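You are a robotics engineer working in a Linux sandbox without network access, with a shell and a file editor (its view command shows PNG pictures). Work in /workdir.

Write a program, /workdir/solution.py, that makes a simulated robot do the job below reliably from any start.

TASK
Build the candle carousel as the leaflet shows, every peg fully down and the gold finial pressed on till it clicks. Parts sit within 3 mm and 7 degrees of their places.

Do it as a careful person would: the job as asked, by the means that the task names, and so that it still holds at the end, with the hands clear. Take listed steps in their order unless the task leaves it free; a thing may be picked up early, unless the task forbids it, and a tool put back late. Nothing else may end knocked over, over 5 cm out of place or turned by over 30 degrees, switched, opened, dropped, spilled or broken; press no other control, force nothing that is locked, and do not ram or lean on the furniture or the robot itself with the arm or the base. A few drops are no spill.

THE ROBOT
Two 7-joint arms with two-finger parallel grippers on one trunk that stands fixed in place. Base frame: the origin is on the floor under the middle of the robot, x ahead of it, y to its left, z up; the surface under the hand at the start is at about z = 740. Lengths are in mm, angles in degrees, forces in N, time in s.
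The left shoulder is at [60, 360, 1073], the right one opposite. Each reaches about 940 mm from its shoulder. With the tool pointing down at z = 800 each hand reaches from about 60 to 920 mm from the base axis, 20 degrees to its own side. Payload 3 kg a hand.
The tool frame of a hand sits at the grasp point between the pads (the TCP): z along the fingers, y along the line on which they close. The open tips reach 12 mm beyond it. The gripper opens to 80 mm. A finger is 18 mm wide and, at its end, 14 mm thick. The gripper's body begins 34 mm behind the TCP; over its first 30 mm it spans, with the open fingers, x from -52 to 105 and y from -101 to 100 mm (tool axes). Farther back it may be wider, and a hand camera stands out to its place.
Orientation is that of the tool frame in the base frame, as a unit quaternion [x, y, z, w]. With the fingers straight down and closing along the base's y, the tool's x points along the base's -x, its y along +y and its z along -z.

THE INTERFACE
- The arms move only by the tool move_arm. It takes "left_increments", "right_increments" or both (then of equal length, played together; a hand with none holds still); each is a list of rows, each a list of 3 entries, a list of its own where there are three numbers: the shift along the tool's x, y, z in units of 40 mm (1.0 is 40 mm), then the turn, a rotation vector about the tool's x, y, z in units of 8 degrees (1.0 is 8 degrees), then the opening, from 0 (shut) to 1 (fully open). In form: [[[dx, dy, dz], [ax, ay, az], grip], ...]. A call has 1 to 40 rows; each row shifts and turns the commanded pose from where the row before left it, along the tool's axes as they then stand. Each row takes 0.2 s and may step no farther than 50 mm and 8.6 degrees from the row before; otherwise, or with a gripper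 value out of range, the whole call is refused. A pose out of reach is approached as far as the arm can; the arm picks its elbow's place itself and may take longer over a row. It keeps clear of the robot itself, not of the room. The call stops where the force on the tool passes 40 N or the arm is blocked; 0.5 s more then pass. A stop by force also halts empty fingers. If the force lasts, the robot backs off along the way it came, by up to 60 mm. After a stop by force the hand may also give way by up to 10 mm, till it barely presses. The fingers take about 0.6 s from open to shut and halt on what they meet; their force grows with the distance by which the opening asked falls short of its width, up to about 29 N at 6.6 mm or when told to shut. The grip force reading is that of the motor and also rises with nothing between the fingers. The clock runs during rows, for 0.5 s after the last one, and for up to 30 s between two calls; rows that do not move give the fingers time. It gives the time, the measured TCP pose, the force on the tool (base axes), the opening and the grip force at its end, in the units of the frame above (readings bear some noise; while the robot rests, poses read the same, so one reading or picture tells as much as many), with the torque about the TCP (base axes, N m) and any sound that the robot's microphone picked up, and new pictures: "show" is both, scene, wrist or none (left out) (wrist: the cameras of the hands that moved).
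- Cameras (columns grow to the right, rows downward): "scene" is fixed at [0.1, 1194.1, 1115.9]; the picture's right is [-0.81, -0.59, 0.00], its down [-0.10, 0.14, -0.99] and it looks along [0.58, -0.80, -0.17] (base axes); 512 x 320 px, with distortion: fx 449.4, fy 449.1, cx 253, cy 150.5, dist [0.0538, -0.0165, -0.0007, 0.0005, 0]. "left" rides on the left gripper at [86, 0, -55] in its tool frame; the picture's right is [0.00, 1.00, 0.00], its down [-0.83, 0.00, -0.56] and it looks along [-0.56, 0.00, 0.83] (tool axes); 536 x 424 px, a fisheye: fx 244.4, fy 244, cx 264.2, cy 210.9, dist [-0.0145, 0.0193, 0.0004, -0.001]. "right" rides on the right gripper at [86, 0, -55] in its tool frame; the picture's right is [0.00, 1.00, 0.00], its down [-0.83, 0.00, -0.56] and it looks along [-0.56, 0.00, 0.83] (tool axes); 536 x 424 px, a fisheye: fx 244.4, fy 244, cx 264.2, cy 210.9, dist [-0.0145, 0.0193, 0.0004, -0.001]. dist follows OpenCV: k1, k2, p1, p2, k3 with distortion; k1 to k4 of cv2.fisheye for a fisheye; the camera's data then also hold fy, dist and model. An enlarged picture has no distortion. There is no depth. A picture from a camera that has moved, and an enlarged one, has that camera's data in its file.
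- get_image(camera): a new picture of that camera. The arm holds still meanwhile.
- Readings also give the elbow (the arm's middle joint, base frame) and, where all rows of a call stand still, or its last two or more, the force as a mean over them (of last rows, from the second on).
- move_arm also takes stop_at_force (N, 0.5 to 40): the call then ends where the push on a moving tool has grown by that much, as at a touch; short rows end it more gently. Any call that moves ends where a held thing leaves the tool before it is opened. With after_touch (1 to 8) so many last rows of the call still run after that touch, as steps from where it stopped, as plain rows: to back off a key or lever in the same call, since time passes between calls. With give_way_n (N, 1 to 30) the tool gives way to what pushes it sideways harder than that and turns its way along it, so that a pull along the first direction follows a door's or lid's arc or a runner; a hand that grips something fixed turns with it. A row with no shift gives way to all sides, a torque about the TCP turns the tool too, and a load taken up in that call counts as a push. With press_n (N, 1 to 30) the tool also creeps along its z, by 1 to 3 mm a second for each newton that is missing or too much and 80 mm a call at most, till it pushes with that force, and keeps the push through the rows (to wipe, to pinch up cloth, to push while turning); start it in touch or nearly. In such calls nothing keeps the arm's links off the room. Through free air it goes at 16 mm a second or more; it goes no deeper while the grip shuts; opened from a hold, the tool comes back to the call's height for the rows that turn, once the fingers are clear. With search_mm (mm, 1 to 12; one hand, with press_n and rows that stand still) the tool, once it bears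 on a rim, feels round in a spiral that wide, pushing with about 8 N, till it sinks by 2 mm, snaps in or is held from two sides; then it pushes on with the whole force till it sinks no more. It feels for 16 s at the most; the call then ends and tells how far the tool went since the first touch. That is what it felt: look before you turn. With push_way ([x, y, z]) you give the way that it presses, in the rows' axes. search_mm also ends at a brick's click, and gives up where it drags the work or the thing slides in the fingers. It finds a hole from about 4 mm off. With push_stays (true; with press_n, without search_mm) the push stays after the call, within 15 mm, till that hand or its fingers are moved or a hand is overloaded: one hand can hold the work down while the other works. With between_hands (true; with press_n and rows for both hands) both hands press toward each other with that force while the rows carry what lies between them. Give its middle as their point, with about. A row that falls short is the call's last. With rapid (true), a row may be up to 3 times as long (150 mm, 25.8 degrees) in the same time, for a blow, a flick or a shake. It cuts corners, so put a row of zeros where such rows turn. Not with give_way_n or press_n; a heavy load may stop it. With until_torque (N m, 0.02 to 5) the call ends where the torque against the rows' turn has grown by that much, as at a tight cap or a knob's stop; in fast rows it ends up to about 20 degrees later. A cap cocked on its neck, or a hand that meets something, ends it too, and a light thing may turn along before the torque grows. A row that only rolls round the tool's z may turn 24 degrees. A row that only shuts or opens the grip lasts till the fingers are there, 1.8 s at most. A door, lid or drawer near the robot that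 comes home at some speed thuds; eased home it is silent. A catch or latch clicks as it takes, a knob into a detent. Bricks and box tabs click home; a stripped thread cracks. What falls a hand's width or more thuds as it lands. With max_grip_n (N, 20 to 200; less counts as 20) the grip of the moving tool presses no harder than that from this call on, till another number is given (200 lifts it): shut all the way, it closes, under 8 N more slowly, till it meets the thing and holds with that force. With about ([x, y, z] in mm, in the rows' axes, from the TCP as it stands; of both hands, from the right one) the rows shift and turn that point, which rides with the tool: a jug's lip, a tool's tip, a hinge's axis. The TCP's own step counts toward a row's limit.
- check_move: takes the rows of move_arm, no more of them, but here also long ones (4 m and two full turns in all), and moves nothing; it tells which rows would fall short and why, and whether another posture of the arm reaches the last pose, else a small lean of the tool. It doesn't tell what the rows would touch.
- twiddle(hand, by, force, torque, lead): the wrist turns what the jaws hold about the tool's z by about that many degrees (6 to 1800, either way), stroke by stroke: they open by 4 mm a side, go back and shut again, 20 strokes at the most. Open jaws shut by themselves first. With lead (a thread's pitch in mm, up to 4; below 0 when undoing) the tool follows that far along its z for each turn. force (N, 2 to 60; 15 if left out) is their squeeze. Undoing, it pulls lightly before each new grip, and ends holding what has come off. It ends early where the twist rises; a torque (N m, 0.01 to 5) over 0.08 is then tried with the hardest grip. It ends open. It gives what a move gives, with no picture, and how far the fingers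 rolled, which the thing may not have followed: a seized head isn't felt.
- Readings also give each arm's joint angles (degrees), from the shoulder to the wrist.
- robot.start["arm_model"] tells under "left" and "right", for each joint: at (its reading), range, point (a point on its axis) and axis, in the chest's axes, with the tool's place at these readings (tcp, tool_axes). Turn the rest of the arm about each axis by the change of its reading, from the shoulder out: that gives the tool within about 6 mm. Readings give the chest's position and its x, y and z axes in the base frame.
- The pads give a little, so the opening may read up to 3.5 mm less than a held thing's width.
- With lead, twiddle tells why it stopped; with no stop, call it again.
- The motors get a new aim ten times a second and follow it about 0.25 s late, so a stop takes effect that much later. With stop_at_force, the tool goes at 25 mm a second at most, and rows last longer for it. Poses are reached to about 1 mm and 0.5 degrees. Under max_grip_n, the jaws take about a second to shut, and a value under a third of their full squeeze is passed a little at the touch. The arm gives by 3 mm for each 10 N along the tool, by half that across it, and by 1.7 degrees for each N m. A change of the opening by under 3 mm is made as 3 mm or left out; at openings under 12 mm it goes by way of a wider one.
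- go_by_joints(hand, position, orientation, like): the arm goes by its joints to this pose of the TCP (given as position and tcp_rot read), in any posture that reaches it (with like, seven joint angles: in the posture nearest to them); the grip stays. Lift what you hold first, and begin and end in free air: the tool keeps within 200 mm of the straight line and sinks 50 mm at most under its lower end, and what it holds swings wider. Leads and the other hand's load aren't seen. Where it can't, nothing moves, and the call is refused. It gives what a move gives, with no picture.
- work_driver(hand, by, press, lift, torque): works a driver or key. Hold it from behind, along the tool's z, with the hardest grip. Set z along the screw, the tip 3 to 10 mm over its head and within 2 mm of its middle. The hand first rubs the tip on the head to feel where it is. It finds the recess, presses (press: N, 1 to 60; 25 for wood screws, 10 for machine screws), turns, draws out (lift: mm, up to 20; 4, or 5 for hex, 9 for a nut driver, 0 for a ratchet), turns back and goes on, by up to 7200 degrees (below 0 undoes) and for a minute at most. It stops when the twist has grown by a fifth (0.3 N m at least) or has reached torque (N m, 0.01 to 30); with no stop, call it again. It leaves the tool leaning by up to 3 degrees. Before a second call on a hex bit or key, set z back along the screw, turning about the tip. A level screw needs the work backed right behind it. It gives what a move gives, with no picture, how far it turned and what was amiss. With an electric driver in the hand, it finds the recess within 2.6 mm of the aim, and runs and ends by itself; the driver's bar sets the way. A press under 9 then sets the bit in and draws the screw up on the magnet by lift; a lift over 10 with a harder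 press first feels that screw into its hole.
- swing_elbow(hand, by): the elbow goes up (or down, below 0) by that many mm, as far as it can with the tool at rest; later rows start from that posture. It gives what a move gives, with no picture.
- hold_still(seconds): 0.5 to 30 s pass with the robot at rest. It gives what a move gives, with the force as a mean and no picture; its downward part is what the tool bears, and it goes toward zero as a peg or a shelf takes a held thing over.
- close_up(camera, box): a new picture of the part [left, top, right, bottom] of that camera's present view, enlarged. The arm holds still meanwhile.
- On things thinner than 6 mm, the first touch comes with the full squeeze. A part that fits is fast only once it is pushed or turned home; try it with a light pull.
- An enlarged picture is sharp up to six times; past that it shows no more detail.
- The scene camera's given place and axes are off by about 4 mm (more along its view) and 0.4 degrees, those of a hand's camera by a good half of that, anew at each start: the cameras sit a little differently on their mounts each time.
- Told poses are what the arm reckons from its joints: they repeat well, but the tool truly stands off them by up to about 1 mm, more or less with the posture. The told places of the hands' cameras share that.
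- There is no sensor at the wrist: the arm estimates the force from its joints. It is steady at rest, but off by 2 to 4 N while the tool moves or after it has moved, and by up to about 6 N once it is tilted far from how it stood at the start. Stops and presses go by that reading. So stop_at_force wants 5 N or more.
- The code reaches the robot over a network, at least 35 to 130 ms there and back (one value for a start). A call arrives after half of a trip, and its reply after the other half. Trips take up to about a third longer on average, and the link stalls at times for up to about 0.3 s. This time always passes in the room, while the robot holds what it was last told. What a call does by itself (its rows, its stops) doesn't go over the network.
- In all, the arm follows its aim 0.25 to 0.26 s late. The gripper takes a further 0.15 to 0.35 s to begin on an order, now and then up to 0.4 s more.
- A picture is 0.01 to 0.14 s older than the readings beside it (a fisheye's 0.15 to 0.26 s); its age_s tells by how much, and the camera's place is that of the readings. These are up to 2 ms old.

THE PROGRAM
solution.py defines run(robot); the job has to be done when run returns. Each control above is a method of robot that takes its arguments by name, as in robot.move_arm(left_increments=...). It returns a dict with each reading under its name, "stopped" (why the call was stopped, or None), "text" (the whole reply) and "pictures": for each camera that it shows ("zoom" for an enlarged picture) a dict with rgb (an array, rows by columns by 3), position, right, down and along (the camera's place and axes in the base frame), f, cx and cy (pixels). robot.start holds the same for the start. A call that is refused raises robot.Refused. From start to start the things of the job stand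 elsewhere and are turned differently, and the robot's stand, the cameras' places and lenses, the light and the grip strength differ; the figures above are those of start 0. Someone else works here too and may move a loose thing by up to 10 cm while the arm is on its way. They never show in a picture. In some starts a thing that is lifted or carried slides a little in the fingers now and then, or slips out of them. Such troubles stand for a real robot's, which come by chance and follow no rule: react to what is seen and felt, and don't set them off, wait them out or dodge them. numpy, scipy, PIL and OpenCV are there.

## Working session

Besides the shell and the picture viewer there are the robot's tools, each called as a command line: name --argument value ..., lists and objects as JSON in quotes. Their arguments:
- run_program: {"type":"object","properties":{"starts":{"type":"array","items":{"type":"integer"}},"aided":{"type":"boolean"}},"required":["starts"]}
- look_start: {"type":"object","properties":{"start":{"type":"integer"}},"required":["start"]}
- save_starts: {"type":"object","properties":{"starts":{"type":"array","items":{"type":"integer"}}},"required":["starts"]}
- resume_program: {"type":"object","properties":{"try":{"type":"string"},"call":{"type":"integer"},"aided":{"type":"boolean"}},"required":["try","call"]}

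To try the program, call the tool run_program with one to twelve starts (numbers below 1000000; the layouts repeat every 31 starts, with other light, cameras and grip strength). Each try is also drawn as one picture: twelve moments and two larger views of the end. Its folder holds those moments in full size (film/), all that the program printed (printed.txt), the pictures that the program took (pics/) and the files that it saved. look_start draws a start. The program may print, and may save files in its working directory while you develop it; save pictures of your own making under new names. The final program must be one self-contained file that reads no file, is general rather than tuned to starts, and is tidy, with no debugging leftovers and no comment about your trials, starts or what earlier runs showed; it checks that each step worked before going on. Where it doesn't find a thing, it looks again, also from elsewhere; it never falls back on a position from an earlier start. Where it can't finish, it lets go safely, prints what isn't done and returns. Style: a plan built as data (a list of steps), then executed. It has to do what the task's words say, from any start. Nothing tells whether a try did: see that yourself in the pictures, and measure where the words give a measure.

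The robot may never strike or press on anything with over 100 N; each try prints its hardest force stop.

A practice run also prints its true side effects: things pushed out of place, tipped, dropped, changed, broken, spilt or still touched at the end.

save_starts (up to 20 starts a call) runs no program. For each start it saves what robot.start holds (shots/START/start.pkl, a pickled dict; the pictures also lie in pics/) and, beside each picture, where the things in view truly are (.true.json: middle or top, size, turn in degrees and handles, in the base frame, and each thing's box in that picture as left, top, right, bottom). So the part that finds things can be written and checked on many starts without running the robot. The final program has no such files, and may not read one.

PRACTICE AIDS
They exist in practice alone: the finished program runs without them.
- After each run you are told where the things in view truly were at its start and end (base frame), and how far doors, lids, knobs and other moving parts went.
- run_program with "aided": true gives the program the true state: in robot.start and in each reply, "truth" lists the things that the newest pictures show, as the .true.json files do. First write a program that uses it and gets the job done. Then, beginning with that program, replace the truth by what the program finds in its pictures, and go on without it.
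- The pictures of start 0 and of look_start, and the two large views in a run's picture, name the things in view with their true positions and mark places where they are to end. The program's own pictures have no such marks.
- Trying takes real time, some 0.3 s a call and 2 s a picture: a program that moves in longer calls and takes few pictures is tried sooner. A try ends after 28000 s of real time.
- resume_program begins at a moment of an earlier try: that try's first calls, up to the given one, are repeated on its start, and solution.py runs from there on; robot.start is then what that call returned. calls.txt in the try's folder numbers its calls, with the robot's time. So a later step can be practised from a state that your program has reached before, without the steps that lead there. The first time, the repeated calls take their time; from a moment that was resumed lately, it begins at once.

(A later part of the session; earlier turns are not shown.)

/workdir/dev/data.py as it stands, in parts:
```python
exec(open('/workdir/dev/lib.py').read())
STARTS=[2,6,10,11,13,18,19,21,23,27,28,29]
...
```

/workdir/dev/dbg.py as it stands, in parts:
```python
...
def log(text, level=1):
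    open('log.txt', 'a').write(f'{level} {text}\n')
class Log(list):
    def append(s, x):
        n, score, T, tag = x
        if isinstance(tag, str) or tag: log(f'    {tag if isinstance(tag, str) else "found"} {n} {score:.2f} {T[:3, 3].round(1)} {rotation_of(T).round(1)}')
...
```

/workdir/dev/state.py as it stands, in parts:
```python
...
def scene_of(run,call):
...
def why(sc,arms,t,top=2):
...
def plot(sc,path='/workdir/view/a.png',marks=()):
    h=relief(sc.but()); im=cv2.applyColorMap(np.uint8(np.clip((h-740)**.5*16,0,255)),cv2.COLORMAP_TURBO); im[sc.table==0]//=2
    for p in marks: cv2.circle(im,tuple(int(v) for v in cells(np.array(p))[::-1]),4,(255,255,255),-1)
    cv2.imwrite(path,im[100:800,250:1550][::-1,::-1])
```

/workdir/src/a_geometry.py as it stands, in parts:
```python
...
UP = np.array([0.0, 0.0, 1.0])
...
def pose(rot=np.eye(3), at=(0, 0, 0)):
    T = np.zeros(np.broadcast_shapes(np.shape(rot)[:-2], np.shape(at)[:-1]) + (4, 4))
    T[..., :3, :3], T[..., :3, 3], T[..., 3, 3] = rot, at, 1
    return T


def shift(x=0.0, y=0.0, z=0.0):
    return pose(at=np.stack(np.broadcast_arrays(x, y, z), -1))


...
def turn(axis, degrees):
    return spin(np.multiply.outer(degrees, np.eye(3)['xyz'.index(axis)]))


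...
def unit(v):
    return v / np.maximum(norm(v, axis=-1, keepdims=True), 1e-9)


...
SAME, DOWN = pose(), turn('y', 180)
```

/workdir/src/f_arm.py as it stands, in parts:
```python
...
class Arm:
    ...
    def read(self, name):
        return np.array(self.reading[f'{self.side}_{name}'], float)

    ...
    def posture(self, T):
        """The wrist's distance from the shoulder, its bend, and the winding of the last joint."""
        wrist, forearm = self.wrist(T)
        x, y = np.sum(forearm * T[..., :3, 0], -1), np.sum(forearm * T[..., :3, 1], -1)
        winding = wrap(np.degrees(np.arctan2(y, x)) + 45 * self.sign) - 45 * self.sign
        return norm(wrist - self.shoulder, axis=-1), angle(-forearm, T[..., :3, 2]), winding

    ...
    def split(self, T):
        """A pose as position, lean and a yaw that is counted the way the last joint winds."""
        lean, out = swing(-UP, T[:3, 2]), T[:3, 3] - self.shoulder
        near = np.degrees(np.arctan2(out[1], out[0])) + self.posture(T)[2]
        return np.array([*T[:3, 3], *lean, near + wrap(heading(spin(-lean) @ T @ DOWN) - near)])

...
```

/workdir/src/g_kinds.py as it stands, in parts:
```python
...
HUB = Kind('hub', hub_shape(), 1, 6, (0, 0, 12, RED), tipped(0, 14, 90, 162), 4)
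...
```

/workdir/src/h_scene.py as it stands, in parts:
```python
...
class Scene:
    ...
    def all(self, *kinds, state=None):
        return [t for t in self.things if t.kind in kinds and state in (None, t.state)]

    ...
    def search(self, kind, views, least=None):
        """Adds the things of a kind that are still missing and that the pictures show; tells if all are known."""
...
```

View /workdir/view/a.png

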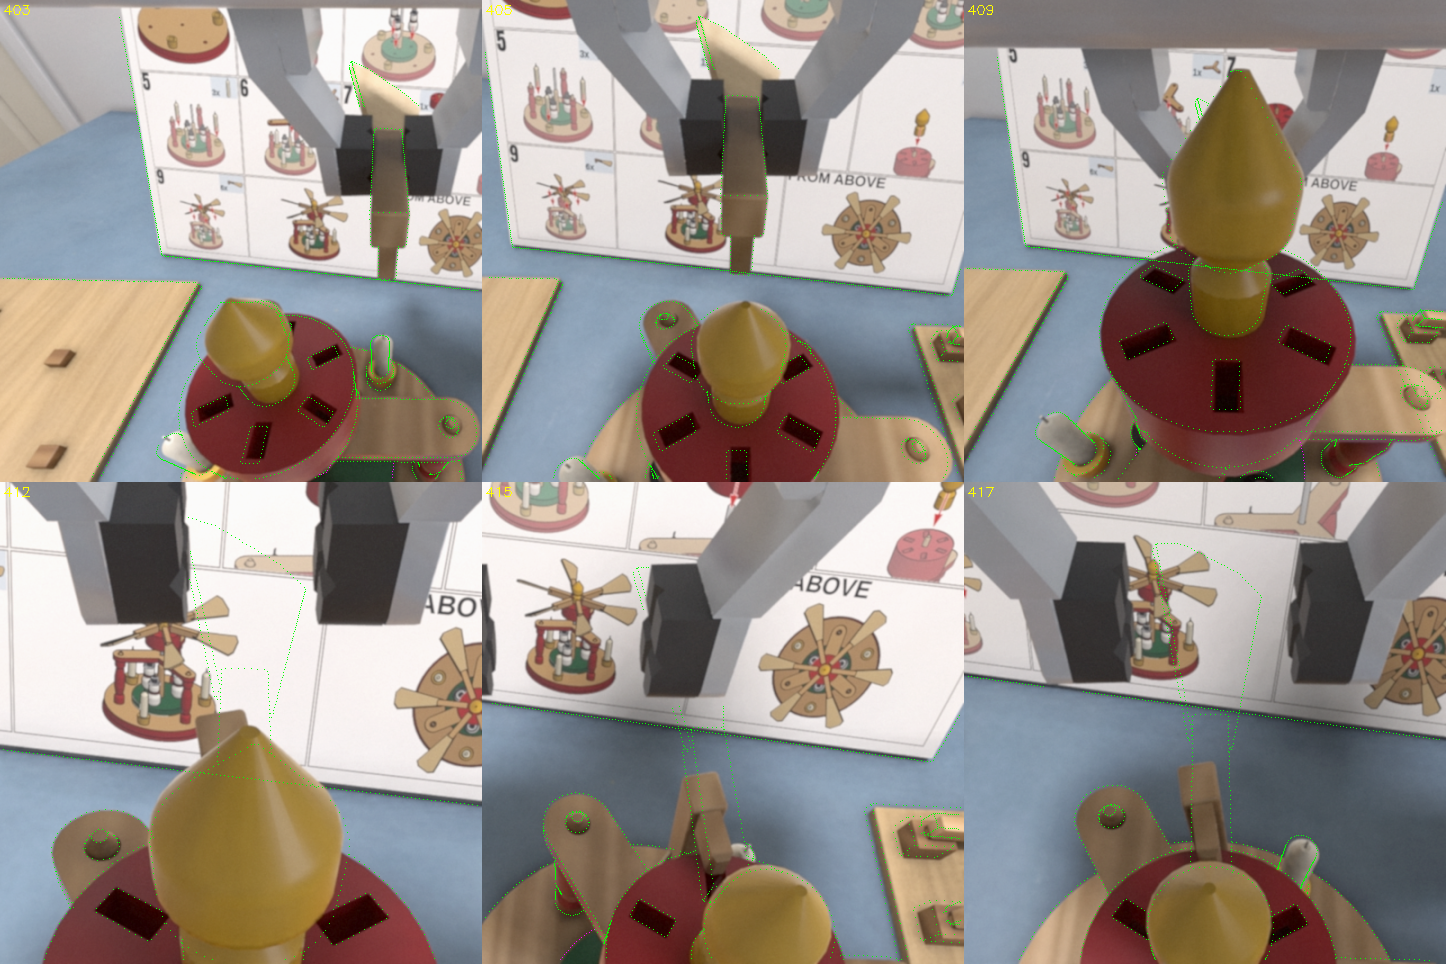

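```bash
cd /workdir && cat src/i_grips.py src/e_hand.py; cat > /tmp/st.py <<'E'
import re,glob,pickle,numpy as np
exec(open('/workdir/dev/lib.py').read())
rows=[]
for f in sorted(glob.glob('runs/02[5-8]_*/log.txt')):
    L=[l.rstrip() for l in open(f) if l[0]=='1']
    for i,l in enumerate(L):
        m=re.search(r'CP (\d+) set_in \[.vane',l)
        if m:
            st=pickle.load(open(f.replace('log.txt',f'cp{m[1]}.pkl'),'rb'))
            g=[a[3] for a in st['arms'] if a[2] is not None][0]
            nx=[]
            for x in L[i+1:]:
                if ' CP ' in x: break
                nx.append(x)
            w=re.search(r'grip w(\S+)',' '.join(nx)); H=g['held']
            ds=re.findall(r'down .*?vane (\S+)',' '.join(nx)); tr=re.findall(r'TROUBLE the vane (\w+ \w+)',' '.join(nx))
            rows.append((H[0,3].round(1),H[2,3].round(1),round(float(np.degrees(np.arctan2(H[0,2],-H[2,2])))),int(np.sign(H[0,0])),w and w[1],f.split('/')[1][-7:],ds,tr))
for r in sorted(rows): print(*r)
E
python /tmp/st.py
```

```text
# ---------------------------------------------------------------- ways to hold the parts

# The tool's pose in the part's axes as the fingers begin to close, and once the part has come to rest in them.
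GRIP = np.dtype([('tool', float, (4, 4)), ('held', float, (4, 4)), ('width', int), ('opening', int), ('cost', float),
                 ('firm', bool)])
FLIPS = round_about(2)
ANY, STEEP = np.arange(-90, 91, 15), np.arange(-45, 46, 15)


def across_axis(height, width, fold=0, cost=0.0, pitches=ANY, backs=(0, 3, 6), frame=SAME):
    """Grips across a turned part's axis; pitched ones are also drawn back from it, for a part that lies."""
    frames = turn('z', np.arange(0, 360 / fold if fold else 1, 15)) @ shift(z=height) @ frame
    return [(tool, tool, width, width + 10, cost + (back / 7) ** 2, True)
            for pitch in pitches for back in (backs if abs(pitch) >= 30 else backs[:1])
            for tool in frames @ shift(back * np.sign(pitch)) @ turn('y', pitch) @ DOWN @ shift(z=-2)]


def across_bar(frames, width, cost=0.0, rolls=(0,), backs=(0, 3, 6), pitches=STEEP, skews=(0,), firm=True):
    """Grips that close along a frame's y and come from its z; rolled or skewed ones turn the bar square as they close."""
    grips = []
    for pitch, back, roll, skew in combinations(pitches, backs, rolls, skews):
        tails = shift(z=back) @ turn('y', pitch) @ DOWN @ shift(z=-2) @ FLIPS
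        opening = width + (10 if firm else 7) + (7 if width < 3 else 0) + min(abs(roll), 20) // 4 + abs(skew) // 3
        price = cost + (back / 7) ** 2 + min(abs(roll) / 13, 1.8) ** 2 + (skew / 18) ** 2
        grips += [(tool, held, width, opening, price, firm)
                  for tool, held in zip(product(frames, turn('x', roll), turn('z', skew), tails), product(frames, tails))]
    return grips


def by_tenon():
    """Grips on the two ends of a vane's tenon, with the inner finger just clear of the bar."""
    grips = []
    for pitch in ANY:
        c, s = np.cos(np.radians(pitch)), abs(np.sin(np.radians(pitch)))
        tcp = shift(np.sign(pitch) * max(0, 12 * s - 9 * c - 2.5), 0, 1.5 + 12 * c + 9 * s)
        tools = turn('x', 180) @ turn('z', 90) @ tcp @ turn('y', pitch) @ DOWN @ FLIPS
        grips += [(tool, tool, 10, 20, 1.5, False) for tool in tools]
    return grips


def pinches(heights, width, cost=0.0, backs=(3, 6)):
    """Rough grips on a round part that lies: shallow, skewed or off the middle of the pads."""
    return across_bar(shift(z=heights) @ turn('y', 90), width, cost, backs=backs, skews=(0, -15, 15, -30, 30), firm=False)


def families(kind):
    """The grips on a kind of part that are tried first."""
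    if kind is VANE:
        blade = shift(86, 0, 4.7) @ tipped(-60, 120, axis='x') @ shift(z=9)
        end = shift(93, 0, 4.7) @ turn('x', -60) @ turn('y', 90)
        sides = shift(20, 0, 5) @ tipped(90, -90, 180, axis='x')
        return (sum((across_bar(shift(x, 0, 5), 9, (x - 13) / 12, (0, -8, 8, -16, 16, -22, 22)) for x in (13, 18, 23)), [])
                + across_bar(shift([18, 23, 26], 0, 5), 9, 0.8, backs=(0, 3, 5), pitches=(-37, -22, -8, 8, 22, 37))
                + across_bar(sides, 10, 0.5, (0, -8, 8, -16, 16), (3, 6), (-30, -15, 0, 15, 30))
                + across_bar(blade, 2, 0, (0, -10, 10, -20, 20, -28, 28), (0, 3), (-30, 0, 30, 45), firm=False)
                + across_bar(end, 2, backs=(0,), pitches=(-30, 0, 30), firm=False) + by_tenon())
    deep = (0, 3, 6, 8.5)
    return {PLINTH: across_bar(turn('z', 60) @ shift(74, 0, 35) @ round_about(24)[:12], 21, backs=(0,)),
            RIGHT_TRAY: across_bar(shift([-30, -65, -100], -60, 20), 26, backs=(0, 3)),
            TURNTABLE: across_axis(122, 6, 3, 0.3, STEEP, (0,)) + across_axis(70, 12, 3, 0, ANY, (0,)),
            SNOWMAN: across_axis(42, 19) + across_axis(22, 23, cost=0.5),
            PILLAR: across_axis(85, 17) + across_axis(52, 17, cost=0.2),
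            CANDLE: sum((across_axis(z, 13, cost=cost, backs=deep) for z, cost in ((43, 0), (50, 0.4), (30, 0.3))), []),
            CANOPY: across_bar(shift(44, 0, 6), 25, backs=(0, 3)),
            HUB: across_axis(15, 56, 6, backs=(0,)) + across_axis(9, 56, 6, 1, STEEP, (0,), DOWN),
            FINIAL: across_axis(25, 21)}[kind]


def rough_families(kind):
    """The grips that only serve to get a part out of an awkward place."""
    if kind is VANE:
        bar = product(shift([1, 9, 17, 25, 33], 0, 5), tipped(0, 90, -90, 180, axis='x'))
        options = {'backs': (5, 8.5), 'pitches': (-40, -20, 0, 20, 40), 'firm': False}
        return (across_bar(bar, 10, 0, (0, -15, 15, -30, 30, 45), skews=(0, -20, 20), **options)
                + across_bar(shift(z=-1) @ tipped(90, -90, axis='x'), 22, 0, (0, -15, 15), **options))
    ends = across_bar(shift(z=30) @ turn('x', 90), 60, 2, backs=(3, 6), firm=False)
    return {SNOWMAN: pinches([15, 21], 23) + pinches([38, 44], 19, 0.3) + pinches([61], 12, 0.6) + pinches([0], 6, 1, (0, 2)) + ends,
            FINIAL: pinches([20, 25, 30], 21) + pinches([2], 16, 1),
            PILLAR: pinches([18, 52, 86], 17), CANDLE: pinches([10, 28, 44], 13, backs=(6, 8.5))}.get(kind, [])


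@cache
def grips_of(kind, rough=False):
    """The grips on a kind of part in which only the pads touch it."""
    grips = np.array(rough_families(kind) if rough else families(kind), GRIP)
    held, first, index = unique_holds(grips)
    clear = []
    for T, width in zip(held, grips['width'][first].tolist()):
        gaps = depths(np.concatenate([hand_shape(width).solids, CAMERA.solids]), carry(inv(T), kind.points[::3])).min(1)
        clear.append(gaps[:4].min() > -0.7 and gaps[4:].min() > 4)
    return grips[np.array(clear, bool)[index]]


def unique_holds(grips):
    """The different ways in which the grips end up, the first grip of each, and which one each grip has."""
    held, first, index = np.unique(grips['held'].round(3) + 0.0, axis=0, return_index=True, return_inverse=True)
    return held, first, index.ravel()


def are_square(grips):
    """Which of the grips leave the part as it is when the fingers close."""
    return np.isclose(grips['tool'], grips['held']).all((1, 2))


def elbow_room(hold, tools, opening):
    """How far a second hand at some poses on a part keeps from the one that holds it: 1 is ample, under 0.7 too little."""
    first, second = np.vstack([hand_points(int(hold[name])) for name in ('width', 'opening')]), hand_points(int(opening))
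    between, room = inv(hold['held']) @ tools, np.ones(len(tools))
    for fingers, gap in ((True, 6), (False, 18)):
        tree = cKDTree(first[(first[:, 2] > -33) == fingers])
        for back in (0, 20, 45):
            todo = room > 0.7
            distance = tree.query(carry(between[todo] @ shift(z=-back), second), distance_upper_bound=gap + 12)[0]
            room[todo] = np.minimum(room[todo], (distance / (gap + 12 * (second[:, 2] < -33))).min(1))
    return room


@cache
def passes(kind):
    """Pairs of grips that are too loose for setting a part in, and grips from above that the other hand can then take."""
    grips = grips_of(kind)
    _, first, index = unique_holds(grips)
    takers = np.flatnonzero(are_square(grips) & grips['firm'] & (grips['held'][:, 2, 2] < -0.75))
    return [(index == k, takers[elbow_room(hold, grips['held'][takers], grips['opening'][takers].max()) == 1])
            for k, hold in enumerate(grips[first]) if not hold['firm']]


def likenesses(kind):
    """The turns after which a part looks the same."""
    return round_about(kind.fold or 24)


def levelled(kind, T):
    """The same pose; a round part's is turned about its axis so that its y is level."""
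    return T if kind.fold else T @ turn('z', np.degrees(np.arctan2(T[2, 1], T[2, 0])))


# ---------------------------------------------------------------- the hand

CAMERA = Shape(4).block(np.vstack([corners((25,), (-14, 14), (-105, -80)), corners((80, 108), (-15, 15), (-80, -45))]), BLACK)


def pads_shape(width):
    """The finger pads, with those edges that the hand's own camera sees sharply."""
    shape = Shape(0.5)
    for side in (-1, 1):
        shape.box(0, side * (width / 2 + 4.5), 8.5, 3.5, -4.3, 9.4, BLACK)
    shape.edges = shape.edges[:0]
    for ends in (((-9, 1, -4.8), (-9, 8, -4.8)), ((9, 1, 9.95), (9, 8.5, 9.95)),
                 ((9, 9.28, -4.3), (9, 9.28, 9.4)), ((-8.5, 8.24, -4.8), (8, 8.24, -4.8))):
        for side in (-1, 1):
            shape.wire(*[(x, side * (width / 2 + y), z) for x, y, z in ends])
    return shape


@cache
def hand_shape(width):
    """The hand and wrist in the tool frame, with the fingers (the first four solids) that far apart."""
    shape, w = Shape(3), width / 2
    for side in (-1, 1):
        shape.block(corners((-9, 9), (side * w, side * (w + 14.5)), (-7, 12)), BLACK)
        shape.block(np.vstack([corners((-9, 9), (side * (w + 8), side * (w + 15)), (-3,)),
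                               corners((-10.5, 10.5), (side * (w + 14), side * (w + 26)), (-20, -35))]), WHITE)
    shape.step = 5
    shape.block(np.vstack([corners((-20, 20), (-101, 101), (-34,)), corners((-28, 28), (-101, 101), (-105,))]), WHITE)
    shape.box(-40, 0, 12, 17, -82, -41, BLACK).box(0, 0, 30, 88, -145, -105, WHITE)
    shape.block(prism(ring(57, 12), -270, -105), WHITE)
    return shape


@cache
def hand_points(width):
    """Points all over the hand and its camera."""
    points = np.vstack([rows[:, :3] for shape in (hand_shape(width), CAMERA) for rows in (shape.edges, shape.skin)])
    tips = corners((-9, 0, 9), [side * (width / 2 + y) for side in (-1, 1) for y in (0, 7, 14.5)], (12,))
    grain = np.where(points[:, 2:] > -30, 3, np.where(points[:, 2:] > -110, 6, 14))
    return np.vstack([tips, points[np.unique(np.hstack([points // grain, grain]), axis=0, return_index=True)[1]]])
11.7 13.2 0 -1 8.1 start41 ['0.71'] []
11.8 12.8 0 -1 8.1 start41 ['11.58', '12.05', '12.29', '12.21', '12.07', '12.07', '12.08', '12.28', '11.76'] ['did not']
12.8 13.0 -2 -1 8.1 start37 ['-0.43'] []
13.6 14.3 -1 -1 8.1 tart104 ['-0.72'] []
14.3 10.5 -1 -1 8.1 start68 ['14.03', '-0.42'] []
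14.8 9.9 -1 -1 8.1 start80 ['13.39', '0.74'] []
16.0 10.5 -4 -1 8.1 start64 ['0.58'] []
17.7 12.4 -15 -1 8.2 start60 ['-0.35'] []
17.8 12.9 -17 -1 8.4 start68 ['-0.37'] []
17.9 12.7 -16 -1 8.3 start63 ['-0.52'] []
18.1 13.3 -16 -1 8.1 start64 ['-0.54'] []
18.2 14.3 -16 -1 8.1 start41 ['-0.67'] []
18.3 13.3 -16 -1 8.4 start73 ['0.01'] []
18.3 13.3 -15 -1 8.0 start60 ['-0.45'] []
18.5 12.7 -15 -1 8.2 start50 ['-0.29'] []
18.5 13.4 -16 -1 8.2 start63 ['0.37'] []
18.6 12.1 -15 -1 8.3 start88 ['-0.46'] []
18.6 12.4 -15 -1 8.1 tart104 ['-1.08'] []
18.6 12.5 -16 -1 8.5 start75 ['-1.17'] []
18.6 12.9 -15 -1 8.4 start73 ['12.41', '12.56', '12.60', '-0.50'] []
18.6 13.4 -15 -1 8.3 start88 ['0.73'] []
18.8 12.3 -16 -1 8.2 start50 ['-0.27'] []
18.8 13.1 -16 -1 8.2 start83 ['-0.85'] []
18.9 12.7 -16 -1 8.2 start83 ['-0.13'] []
20.0 12.7 -16 -1 8.2 start83 ['-0.75'] []
20.3 12.5 -17 -1 8.1 start52 ['-1.70'] []
22.1 11.3 8 -1 8.2 start60 ['0.00'] []
22.5 10.1 15 -1 8.4 start68 ['12.79'] ['has shifted']
22.5 10.2 15 -1 8.6 start88 ['12.17', '0.35'] []
22.5 12.7 -1 -1 8.1 tart104 ['-1.58'] []
22.5 12.7 15 -1 8.6 start64 ['-0.89'] []
22.6 11.6 6 -1 8.5 start37 ['0.01'] []
22.7 9.8 8 -1 8.3 start74 ['0.09'] []
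22.7 13.3 -16 -1 8.5 start58 ['-1.41'] []
22.8 13.6 -15 -1 8.1 start41 ['-1.06'] []
23.0 9.8 0 -1 8.2 start60 ['-1.35'] []
23.0 12.5 -9 -1 8.2 start50 ['-0.21'] []
23.0 12.9 -1 -1 8.1 start80 ['0.28'] []
23.0 13.8 -15 -1 8.2 start74 ['0.22'] []
23.2 13.0 -2 -1 8.2 start50 ['-1.29'] []
23.2 13.0 -1 -1 8.2 start50 ['-0.66'] []
23.2 13.4 0 -1 8.1 start68 ['1.51'] []
23.2 13.5 0 -1 8.2 start58 ['-0.05'] []
23.3 13.7 -16 -1 8.2 start58 ['-0.10'] []
23.4 9.6 -2 -1 8.5 start37 ['-0.44'] []
23.4 12.1 -8 -1 8.4 start73 ['8.32', '14.45', '9.63', '8.76', '11.97', '11.53', '8.94', '11.74', '14.63'] ['did not']
23.4 12.3 -15 -1 8.4 tart104 ['-0.12'] []
23.4 12.9 -15 -1 8.1 tart104 ['0.04'] []
23.4 13.1 -15 -1 8.1 start64 ['-1.77'] []
23.5 9.0 1 -1 8.5 start37 ['0.59'] []
23.5 12.0 -9 -1 8.3 start88 ['0.07'] []
23.6 11.1 -23 -1 8.3 start63 ['-1.34'] []
23.6 11.9 -22 -1 8.1 start64 ['-1.63'] []
23.6 11.9 -9 -1 8.3 start63 ['-1.18'] []
23.6 12.0 -8 -1 None start73 [] []
23.6 14.9 0 -1 8.3 start75 ['-0.38'] []
23.7 10.7 -9 -1 8.3 start88 ['1.01'] []
23.7 11.6 -4 -1 8.4 start35 ['-0.49'] []
23.7 13.1 15 -1 9.4 start75 ['8.75'] ['has shifted']
23.8 11.2 -23 -1 8.2 start50 ['-0.41'] []
23.8 11.4 -22 -1 8.2 start60 ['-0.83'] []
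23.8 12.4 -22 -1 8.5 start75 ['-0.36'] []
23.8 12.8 -15 -1 8.1 start52 ['0.69'] []
23.8 12.9 -15 -1 8.3 start74 ['-0.74'] []
23.9 9.9 0 -1 8.1 start52 ['14.49', '1.12'] []
23.9 11.4 -23 -1 8.1 start64 ['-1.20'] []
23.9 12.9 -14 -1 8.2 start80 ['-1.06'] []
23.9 13.2 -15 -1 8.1 start80 ['0.36'] []
24.0 11.7 -1 -1 8.2 start58 ['0.46'] []
24.0 11.7 1 -1 8.0 start35 ['11.94', '-0.43'] []
24.0 12.7 -15 -1 8.2 start60 ['-1.40'] []
24.0 12.8 -15 -1 8.5 start75 ['-0.33'] []
24.1 12.0 -1 -1 8.4 start73 ['-0.04'] []
24.1 12.9 -15 -1 8.1 start41 ['1.57'] []
24.2 11.2 -23 -1 8.4 start35 ['-0.84'] []
24.3 13.6 -16 -1 8.4 start35 ['-0.55'] []
24.4 12.2 15 -1 9.2 start83 ['9.72'] ['has shifted']
24.6 10.1 -8 -1 8.4 start68 ['12.28', '-0.44'] []
24.7 21.0 8 -1 8.4 start68 [] ['has shifted']
24.9 5.6 6 -1 9.1 start83 ['-0.77'] []
25.5 11.3 8 -1 9.1 start35 ['-1.15'] []
25.5 11.8 7 -1 9.2 start41 ['0.17'] []
25.7 6.7 8 -1 9.6 start58 ['-1.05'] []
25.7 6.8 8 -1 9.1 start83 [] ['has shifted']
25.7 6.9 8 -1 9.0 start68 ['-2.02'] []
25.7 7.0 8 -1 None start52 [] []
25.7 7.2 9 -1 9.3 tart104 ['-0.36'] []
25.7 7.4 8 -1 9.2 start63 ['-0.27'] []
25.7 12.4 8 -1 9.6 start41 ['-1.66'] []
25.8 7.0 8 -1 9.0 start80 ['-2.02'] []
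25.8 7.2 8 -1 9.5 start58 ['-0.33'] []
25.8 7.9 7 -1 9.1 start83 ['-1.63'] []
25.9 12.1 6 -1 9.9 start88 ['-1.75'] []
26.1 7.5 -9 -1 8.9 start37 ['-0.07'] []
26.1 10.2 -9 -1 9.0 start80 ['-0.27'] []
26.2 6.7 -8 -1 9.2 start63 ['-2.05'] []
26.2 9.4 8 -1 9.3 start73 ['4.22'] ['does not']
26.2 11.9 -8 -1 None start37 [] []
26.2 12.0 -8 -1 9.0 start74 ['-1.11'] []
26.3 11.7 -9 -1 8.4 start35 ['0.19'] []
26.4 7.3 -9 -1 9.5 start75 ['-2.30'] []
26.4 10.3 7 -1 9.4 start74 ['-0.11'] ['does not']
26.4 12.1 -9 -1 8.8 start74 ['-0.35'] []
27.0 10.6 8 -1 8.9 start83 ['-0.57'] []
27.8 2.6 -6 -1 9.9 start75 ['-2.81'] []
28.1 11.1 6 -1 9.3 start68 ['-1.17'] []
```

```bash
cd /workdir && cat > /tmp/s.py <<'E'
exec(open('/workdir/dev/state.py').read())
sc,arms=scene_of('028_start116',367)
h=sc.all(HUB)[0]; print(arms[1].shoulder, norm(h.middle-arms[1].shoulder))
why(sc,arms,h,6)
a=arms[1]; d=unit((h.middle-a.shoulder)*(1,1,0)); yaw=np.degrees(np.arctan2(d[1],d[0]))
for z in (757,765,771):
  for back in (0,7):
    print(z,back,[ (t,int(a.posture(pose(at=h.middle*(1,1,0)+z*UP)@turn('z',yaw)@turn('y',-t)@DOWN@shift(z=-back))[0])) for t in (15,22,30,37,45,52,60,75)])
print([ (t,int(a.posture(pose(at=h.middle*(1,1,0)+z*UP)@turn('z',yaw)@turn('y',-t)@DOWN@shift(z=-back))[1])) for t in (15,22,30,37,45,52,60,75)])
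plot(sc)
import pprint; pprint.pprint(pickle.load(open('/workdir/runs/028_start116/start.pkl','rb'))['arm_model']['right'])
E
python /tmp/s.py; cat dev/t_plan.py
```

```text
[  60.24 -360.08 1072.9 ] 936.9460744247054
hub [ 937.79 -427.92  751.68] low 740.0 z [0. 0. 1.] x [-0.31 -0.95  0.  ]
 fine 216 closed,open,body,approach,arm [216 216 113 141] 3 fingers&body 113 all 0
     [  1.49   1.48 -18.99  -5.95] 2.1 [ 1.67  0.45 16.  ] [ 0.77  0.39 -0.5 ] 56 [-52. -10. -41.] [ 877. -448.  732.]
     [  1.47   1.46 -19.12  -8.2 ] 2.1 [ 1.67  0.45 16.  ] [ 0.73 -0.47 -0.5 ] 56 [-52.   5. -41.] [ 882. -398.  731.]
     [  1.49   1.48 -58.89 -47.86] 2.0 [-1.67 -0.45 16.  ] [ 0.77  0.39 -0.5 ] 56 [108.   9. -45.] [ 849. -463.  685.]
     [ 4.31  4.31 40.29 26.31] inf [-0.  0. 17.] [-0. -0. -1.] 56 [ -9. -48.  12.] [ 986. -434.  745.]
     [ 4.31  4.31 39.97 26.31] inf [-0.  0. 17.] [-0. -0. -1.] 56 [ 9. 48. 12.] [ 986. -434.  745.]
     [ 4.31  4.3  39.94 26.3 ] inf [-0. -0. 17.] [-0. -0. -1.] 56 [  9. -48.  12.] [ 903. -395.  745.]
757 0 [(15, 754), (22, 737), (30, 723), (37, 714), (45, 710), (52, 711), (60, 717), (75, 725)]
757 7 [(15, 751), (22, 733), (30, 718), (37, 709), (45, 704), (52, 704), (60, 710), (75, 718)]
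765 0 [(15, 753), (22, 736), (30, 721), (37, 712), (45, 707), (52, 708), (60, 714), (75, 723)]
765 7 [(15, 750), (22, 732), (30, 716), (37, 707), (45, 701), (52, 701), (60, 707), (75, 716)]
771 0 [(15, 751), (22, 735), (30, 719), (37, 711), (45, 705), (52, 706), (60, 711), (75, 721)]
771 7 [(15, 749), (22, 731), (30, 715), (37, 705), (45, 699), (52, 699), (60, 705), (75, 714)]
[(15, 54), (22, 45), (30, 29), (37, 16), (45, 3), (52, 5), (60, 14), (75, 15)]
{'at': [9.16, -11.42, 6.72, 133.76, 1.58, 57.58, 14.91],
 'axis': [[0.0, 0.0, 1.0],
          [-0.1591, 0.9873, 0.0],
          [-0.1954, -0.0315, 0.9802],
          [-0.2714, 0.9622, -0.0232],
          [0.8158, 0.2172, -0.536],
          [-0.2572, 0.9664, 0.0001],
          [0.0002, 0.0002, -1.0]],
 'point': [[60.0, -360.0, 0.0],
           [60.0, -360.0, 0.0],
           [-1.8, -370.0, 309.7],
           [76.0, -347.6, 326.0],
           [431.4, -250.7, 189.8],
           [431.4, -250.7, 189.8],
           [516.5, -228.0, 82.8]],
 'range': [[-164.0, 164.0],
           [-99.0, 99.0],
           [-164.0, 164.0],
           [6.0, 174.0],
           [-164.0, 164.0],
           [-33.0, 179.0],
           [-209.0, 119.0]],
 'slides': [False, False, False, False, False, False, False],
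 'tcp': [516.5, -228.0, -17.2],
 'tool_axes': [[-1.0, 0.0001, -0.0002],
               [0.0001, 1.0, 0.0002],
               [0.0002, 0.0002, -1.0]]}
exec(open('dev/t_find.py').read().split("if __name__")[0])
def place_plinth(sc,arms):
    pl=sc.all(PLINTH)[0]
    if 'plinth_move' in globals(): pl.T=plinth_move(sc,arms)@pl.T; return
    p=pl.T[:2,3]; mid=np.mean([t.T[1,3] for t in sc.all(LEFT_TRAY,RIGHT_TRAY)]); y=np.clip(0,mid-50,mid+50); pl.T[:2,3]=min(p[0],60+np.sqrt(720**2-(360+abs(y))**2)),y
def simulate(sc,arms,s,stop=None):
    place_plinth(sc,arms); pl=sc.all(PLINTH)[0]
    line=f'{s} {pl.T[:2,3].round()} h{heading(pl.T)%120:.0f}:'; t0=time.time()
    for step in STEPS:
        line+=f' | {step.kind.name[:4]}'; n=0
        while things:=sc.all(step.kind,state='loose'):
            if stop and stop(step,things): return step,things
            P=Planner(sc,arms,step); G=P.choose(things); seat=None; n+=1
            if G is None and n<step.kind.count+6 and (mv:=P.tray_move(tray:=sc.all(RIGHT_TRAY)[0],things)) is not None:
                line+=f' SLIDE{mv[:2,3]}'
                for o in sc.carried_by(tray): o.T=mv@o.T
                continue
            if G is None and n<step.kind.count+6:
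                for o in sc.beside(things):
                    Q=Planner(sc,arms,step_of(o)); H=Q.choose([o],None,True)
                    if H:
                        arm=H.arm; arm.load,arm.hold,o.state=o,H.grip.copy(),'held'; Q=Planner(sc,arms,step_of(o)); T=Q.laying(arm); T=Q.laying(arm,anyhow=True) if T is None else T
                        arm.load=None; line+=f' CLEAR {o.kind.name}{T[:2,3].round()}t{angle(T[:3,2],UP):.0f}'; o.T,o.state=surfaced(o.kind,raised(T,-12),T[:3,3]+1000*UP,sc.but()),'loose'; break
                else: H=None
                if H: continue
            if G and n<step.kind.count+6:
                t=G.thing; arm=G.arm; arm.load,arm.hold,t.state=t,G.grip.copy(),'held'
                line+=f' {arm.side[0]}{angle(G.tool[:3,2],-UP):.0f}'+(f'w{G.grip["width"]}' if step.kind in (VANE,SNOWMAN) else '')+(f'r{apart(G.grip["tool"],G.grip["held"])[1]:.0f}' if apart(G.grip["tool"],G.grip["held"])[1]>1 else '')+('^' if step.kind is VANE and t.T[2,2]<.99 else '')+('' if G.grip['firm'] else '~')
                P=Planner(sc,arms,step); T=None
                for _ in range(4):
                    seat=P.seat_for(arm,G.seat)
                    if seat is not None:
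                        line+=f'/{angle((seat@arm.hold["held"])[:3,2],-UP):.0f}'+('B' if blindness(step,arm.hold)>1 else ''); break
                    T=None if step.kind is VANE else P.laying(arm,True)
                    if T is not None: break
                    way=P.handover(arm)
                    if way is None: T=P.laying(arm,False); line+='!' if T is not None else '!!'; T=P.laying(arm,anyhow=True) if T is None else T; break
                    arm.load=None; arm=arms[arm is arms[0]]; arm.load,arm.hold=t,way[1]; line+=f'>H{way[1]["width"]}'
                arm.load=None
                if seat is None:
                    if T is not None:
                        line+=f'>L{T[:2,3].round()}'; t.T,t.state=surfaced(t.kind,raised(T,-12),T[:3,3]+1000*UP,sc.but()),'loose'; continue
                    line+='>STUCK'; seat=P.seats[0]
            else:
                t=things[0]; seat=P.seats[0]; line+=f' NONE{t.middle.round()}t{angle(t.T[:3,2],UP):.0f}'
            t.T=seat; t.state='built'; t.base=sc.all(step.base)[0]
    print(line,f'{time.time()-t0:.0f}s',flush=True)
if __name__=='__main__':
  for s in map(int,sys.argv[1:]):
    simulate(load_scene(f'/tmp/scene{s}.pkl'),[arm_of(s,k) for k in ('left','right')],s)
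```

```bash
cd /workdir && for f in runs/02[3-8]_*/log.txt; do awk -v f=$(basename $(dirname $f)) '/CP .* draw_near/{on=1} /TROUBLE/&&on{t=$0} /review/{r=$0} on&&/found /&&!/vane 0.[23]/{print f; print "   " substr(r,6,70); print "   " substr(t,6,60); print "   " substr($0,6,70)}' $f; done
```

```text
023_start0
    review vane 0.81 [ 697.9 -331.3  761. ] [-16.3  16.3 -20.5]
    TROUBLE a part slipped out of the right hand 0.00 [0. 0. 0.
    found vane 0.63 [ 666.9 -244.2  759.6] [-33.3   7.8   2.9]
023_start28
    review pillar 0.86 [795.2 433.1 747.6] [ 0.2  0.2 -3.4]
    TROUBLE a part slipped out of the left hand 0.00 [0. 0. 0.]
    found pillar 0.39 [795.8 432.4 751.7] [0.2 0.5 0.6]
023_start28
    review pillar 0.86 [795.2 433.1 747.6] [ 0.2  0.2 -3.4]
    TROUBLE a part slipped out of the left hand 0.00 [0. 0. 0.]
    found pillar 0.24 [685.8 438.3 753.1] [ 0.6  0.5 -6.6]
024_start33
    review snowman 0.77 [647.9 265.4 752.8] [-4.2 93.4 -6.4]
    TROUBLE a part slipped out of the left hand 0.00 [0. 0. 0.]
    found snowman 0.29 [910.6 -73.8 760.4] [  68.5   76.8 -104.2]
024_start33
    review snowman 0.13 [906.2 -68.1 757.9] [  57.4   86.9 -110.5]
    TROUBLE a snowman is not where it was 0.00 [0. 0. 0.] [0. 0
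    found candle 0.49 [ 907.  -115.1  752.5] [-65.5  68.   61.6]
024_start33
    review snowman 0.13 [906.2 -68.1 757.9] [  57.4   86.9 -110.5]
    TROUBLE a snowman is not where it was 0.00 [0. 0. 0.] [0. 0
    found finial 0.71 [ 704.2 -173.7  755.5] [-68.3  71.9  94. ]
024_start33
    review snowman 0.13 [906.2 -68.1 757.9] [  57.4   86.9 -110.5]
    TROUBLE a snowman was not found 0.00 [0. 0. 0.] [0. 0. 0.]
    TROUBLE a snowman was not found 0.00 [0. 0. 0.] [0. 0. 0.]
024_start33
    review snowman 0.13 [906.2 -68.1 757.9] [  57.4   86.9 -110.5]
    TROUBLE a snowman was not found 0.00 [0. 0. 0.] [0. 0. 0.]
    TROUBLE a snowman was not found 0.00 [0. 0. 0.] [0. 0. 0.]
024_start33
    review snowman 0.13 [906.2 -68.1 757.9] [  57.4   86.9 -110.5]
    TROUBLE a snowman was not found 0.00 [0. 0. 0.] [0. 0. 0.]
    TROUBLE a snowman was not found 0.00 [0. 0. 0.] [0. 0. 0.]
024_start33
    review snowman 0.13 [906.2 -68.1 757.9] [  57.4   86.9 -110.5]
    TROUBLE a snowman was not found 0.00 [0. 0. 0.] [0. 0. 0.]
    TROUBLE a snowman was not found 0.00 [0. 0. 0.] [0. 0. 0.]
024_start33
    review snowman 0.13 [906.2 -68.1 757.9] [  57.4   86.9 -110.5]
    TROUBLE a snowman was not found 0.00 [0. 0. 0.] [0. 0. 0.]
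    TROUBLE a snowman was not found 0.00 [0. 0. 0.] [0. 0. 0.]
024_start54
    review hub 0.01 [ 874.5 -393.4  748.6] [ -4.7   0.2 -47. ]
    TROUBLE a hub is not where it was 0.00 [0. 0. 0.] [0. 0. 0.
    found hub 0.81 [ 898.8 -481.6  740.9] [-0.1 -0.3 36.6]
025_start32
    review candle 0.30 [ 921.5 -179.1  768.2] [-25.7  57.8 -47. ]
    TROUBLE a candle is not where it was 0.00 [0. 0. 0.] [0. 0.
    found candle 0.39 [929.5  66.9 750.9] [ 65.7  69.9 -78. ]
025_start32
    review candle 0.10 [933.9 -88.3 753.6] [ 91.1  14.  -20.5]
    TROUBLE a candle is not where it was 0.00 [0. 0. 0.] [0. 0.
    found candle 0.45 [ 931.6 -184.9  745.1] [-72.2  53.3  64.7]
025_start52
    review hub 0.02 [ 900.1 -360.2  752.2] [ -9.2  -8.7 109. ]
    TROUBLE a hub is not where it was 0.00 [0. 0. 0.] [0. 0. 0.
    found hub 0.77 [ 855.3 -355.5  747.7] [ -0.1  -1.4 -14.2]
026_start52
   
    TROUBLE the vane has shifted in the fingers 0.00 [0. 0. 0.]
   EFUSED go_by_joints it found no way there; nothing moved
027_start60
    review hub 0.01 [ 861.9 -302.7  745.5] [  7.7  -4.6 136.4]
    TROUBLE a hub is not where it was 0.00 [0. 0. 0.] [0. 0. 0.
    found hub 0.74 [ 829.3 -355.2  739.4] [-0.1 -1.  83.4]
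027_start83
    review snowman 0.08 [785.6 479.5 734.6] [ 10.7  24.  -83.2]
    TROUBLE a snowman is not where it was 0.00 [0. 0. 0.] [0. 0
    found snowman 0.57 [793.3 469.8 749.4] [ 65.6  67.7 -72.7]
027_start83
    review hub 0.91 [ 906.4 -360.8  748.6] [ -0.    0.1 105.2]
    TROUBLE a part slipped out of the right hand 0.00 [0. 0. 0.
    found hub 0.78 [ 901.4 -357.3  751.3] [-0.1 -0.2 98.5]
027_start83
    review hub 0.02 [ 899.9 -355.6  749.6] [-10.5  -3.8 102.5]
    TROUBLE a hub is not where it was 0.00 [0. 0. 0.] [0. 0. 0.
    found hub 0.79 [ 841.9 -372.8  747.9] [ -0.   -0.4 160.3]
028_start116
    review hub 0.06 [ 884.2 -398.4  753.7] [ -32.     0.4 -161.1]
    TROUBLE a hub is not where it was 0.00 [0. 0. 0.] [0. 0. 0.
    found hub 0.75 [ 937.9 -428.4  739.8] [   0.2   -0.4 -108. ]
028_start74
    review vane 0.83 [ 762.7 -106.5  765.9] [  4.2   4.8 -84.2]
    TROUBLE a vane was not found 0.00 [0. 0. 0.] [0. 0. 0.]
    TROUBLE a vane was not found 0.00 [0. 0. 0.] [0. 0. 0.]
028_start74
    review vane 0.83 [ 762.7 -106.5  765.9] [  4.2   4.8 -84.2]
    TROUBLE a vane was not found 0.00 [0. 0. 0.] [0. 0. 0.]
    TROUBLE a vane was not found 0.00 [0. 0. 0.] [0. 0. 0.]
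028_start88
    review hub 0.01 [ 849.7 -389.1  752.2] [ 7.9 12.4 67.3]
    TROUBLE a hub is not where it was 0.00 [0. 0. 0.] [0. 0. 0.
    found hub 0.78 [ 878.4 -460.1  739.1] [  0.1  -0.2 -68.4]
```

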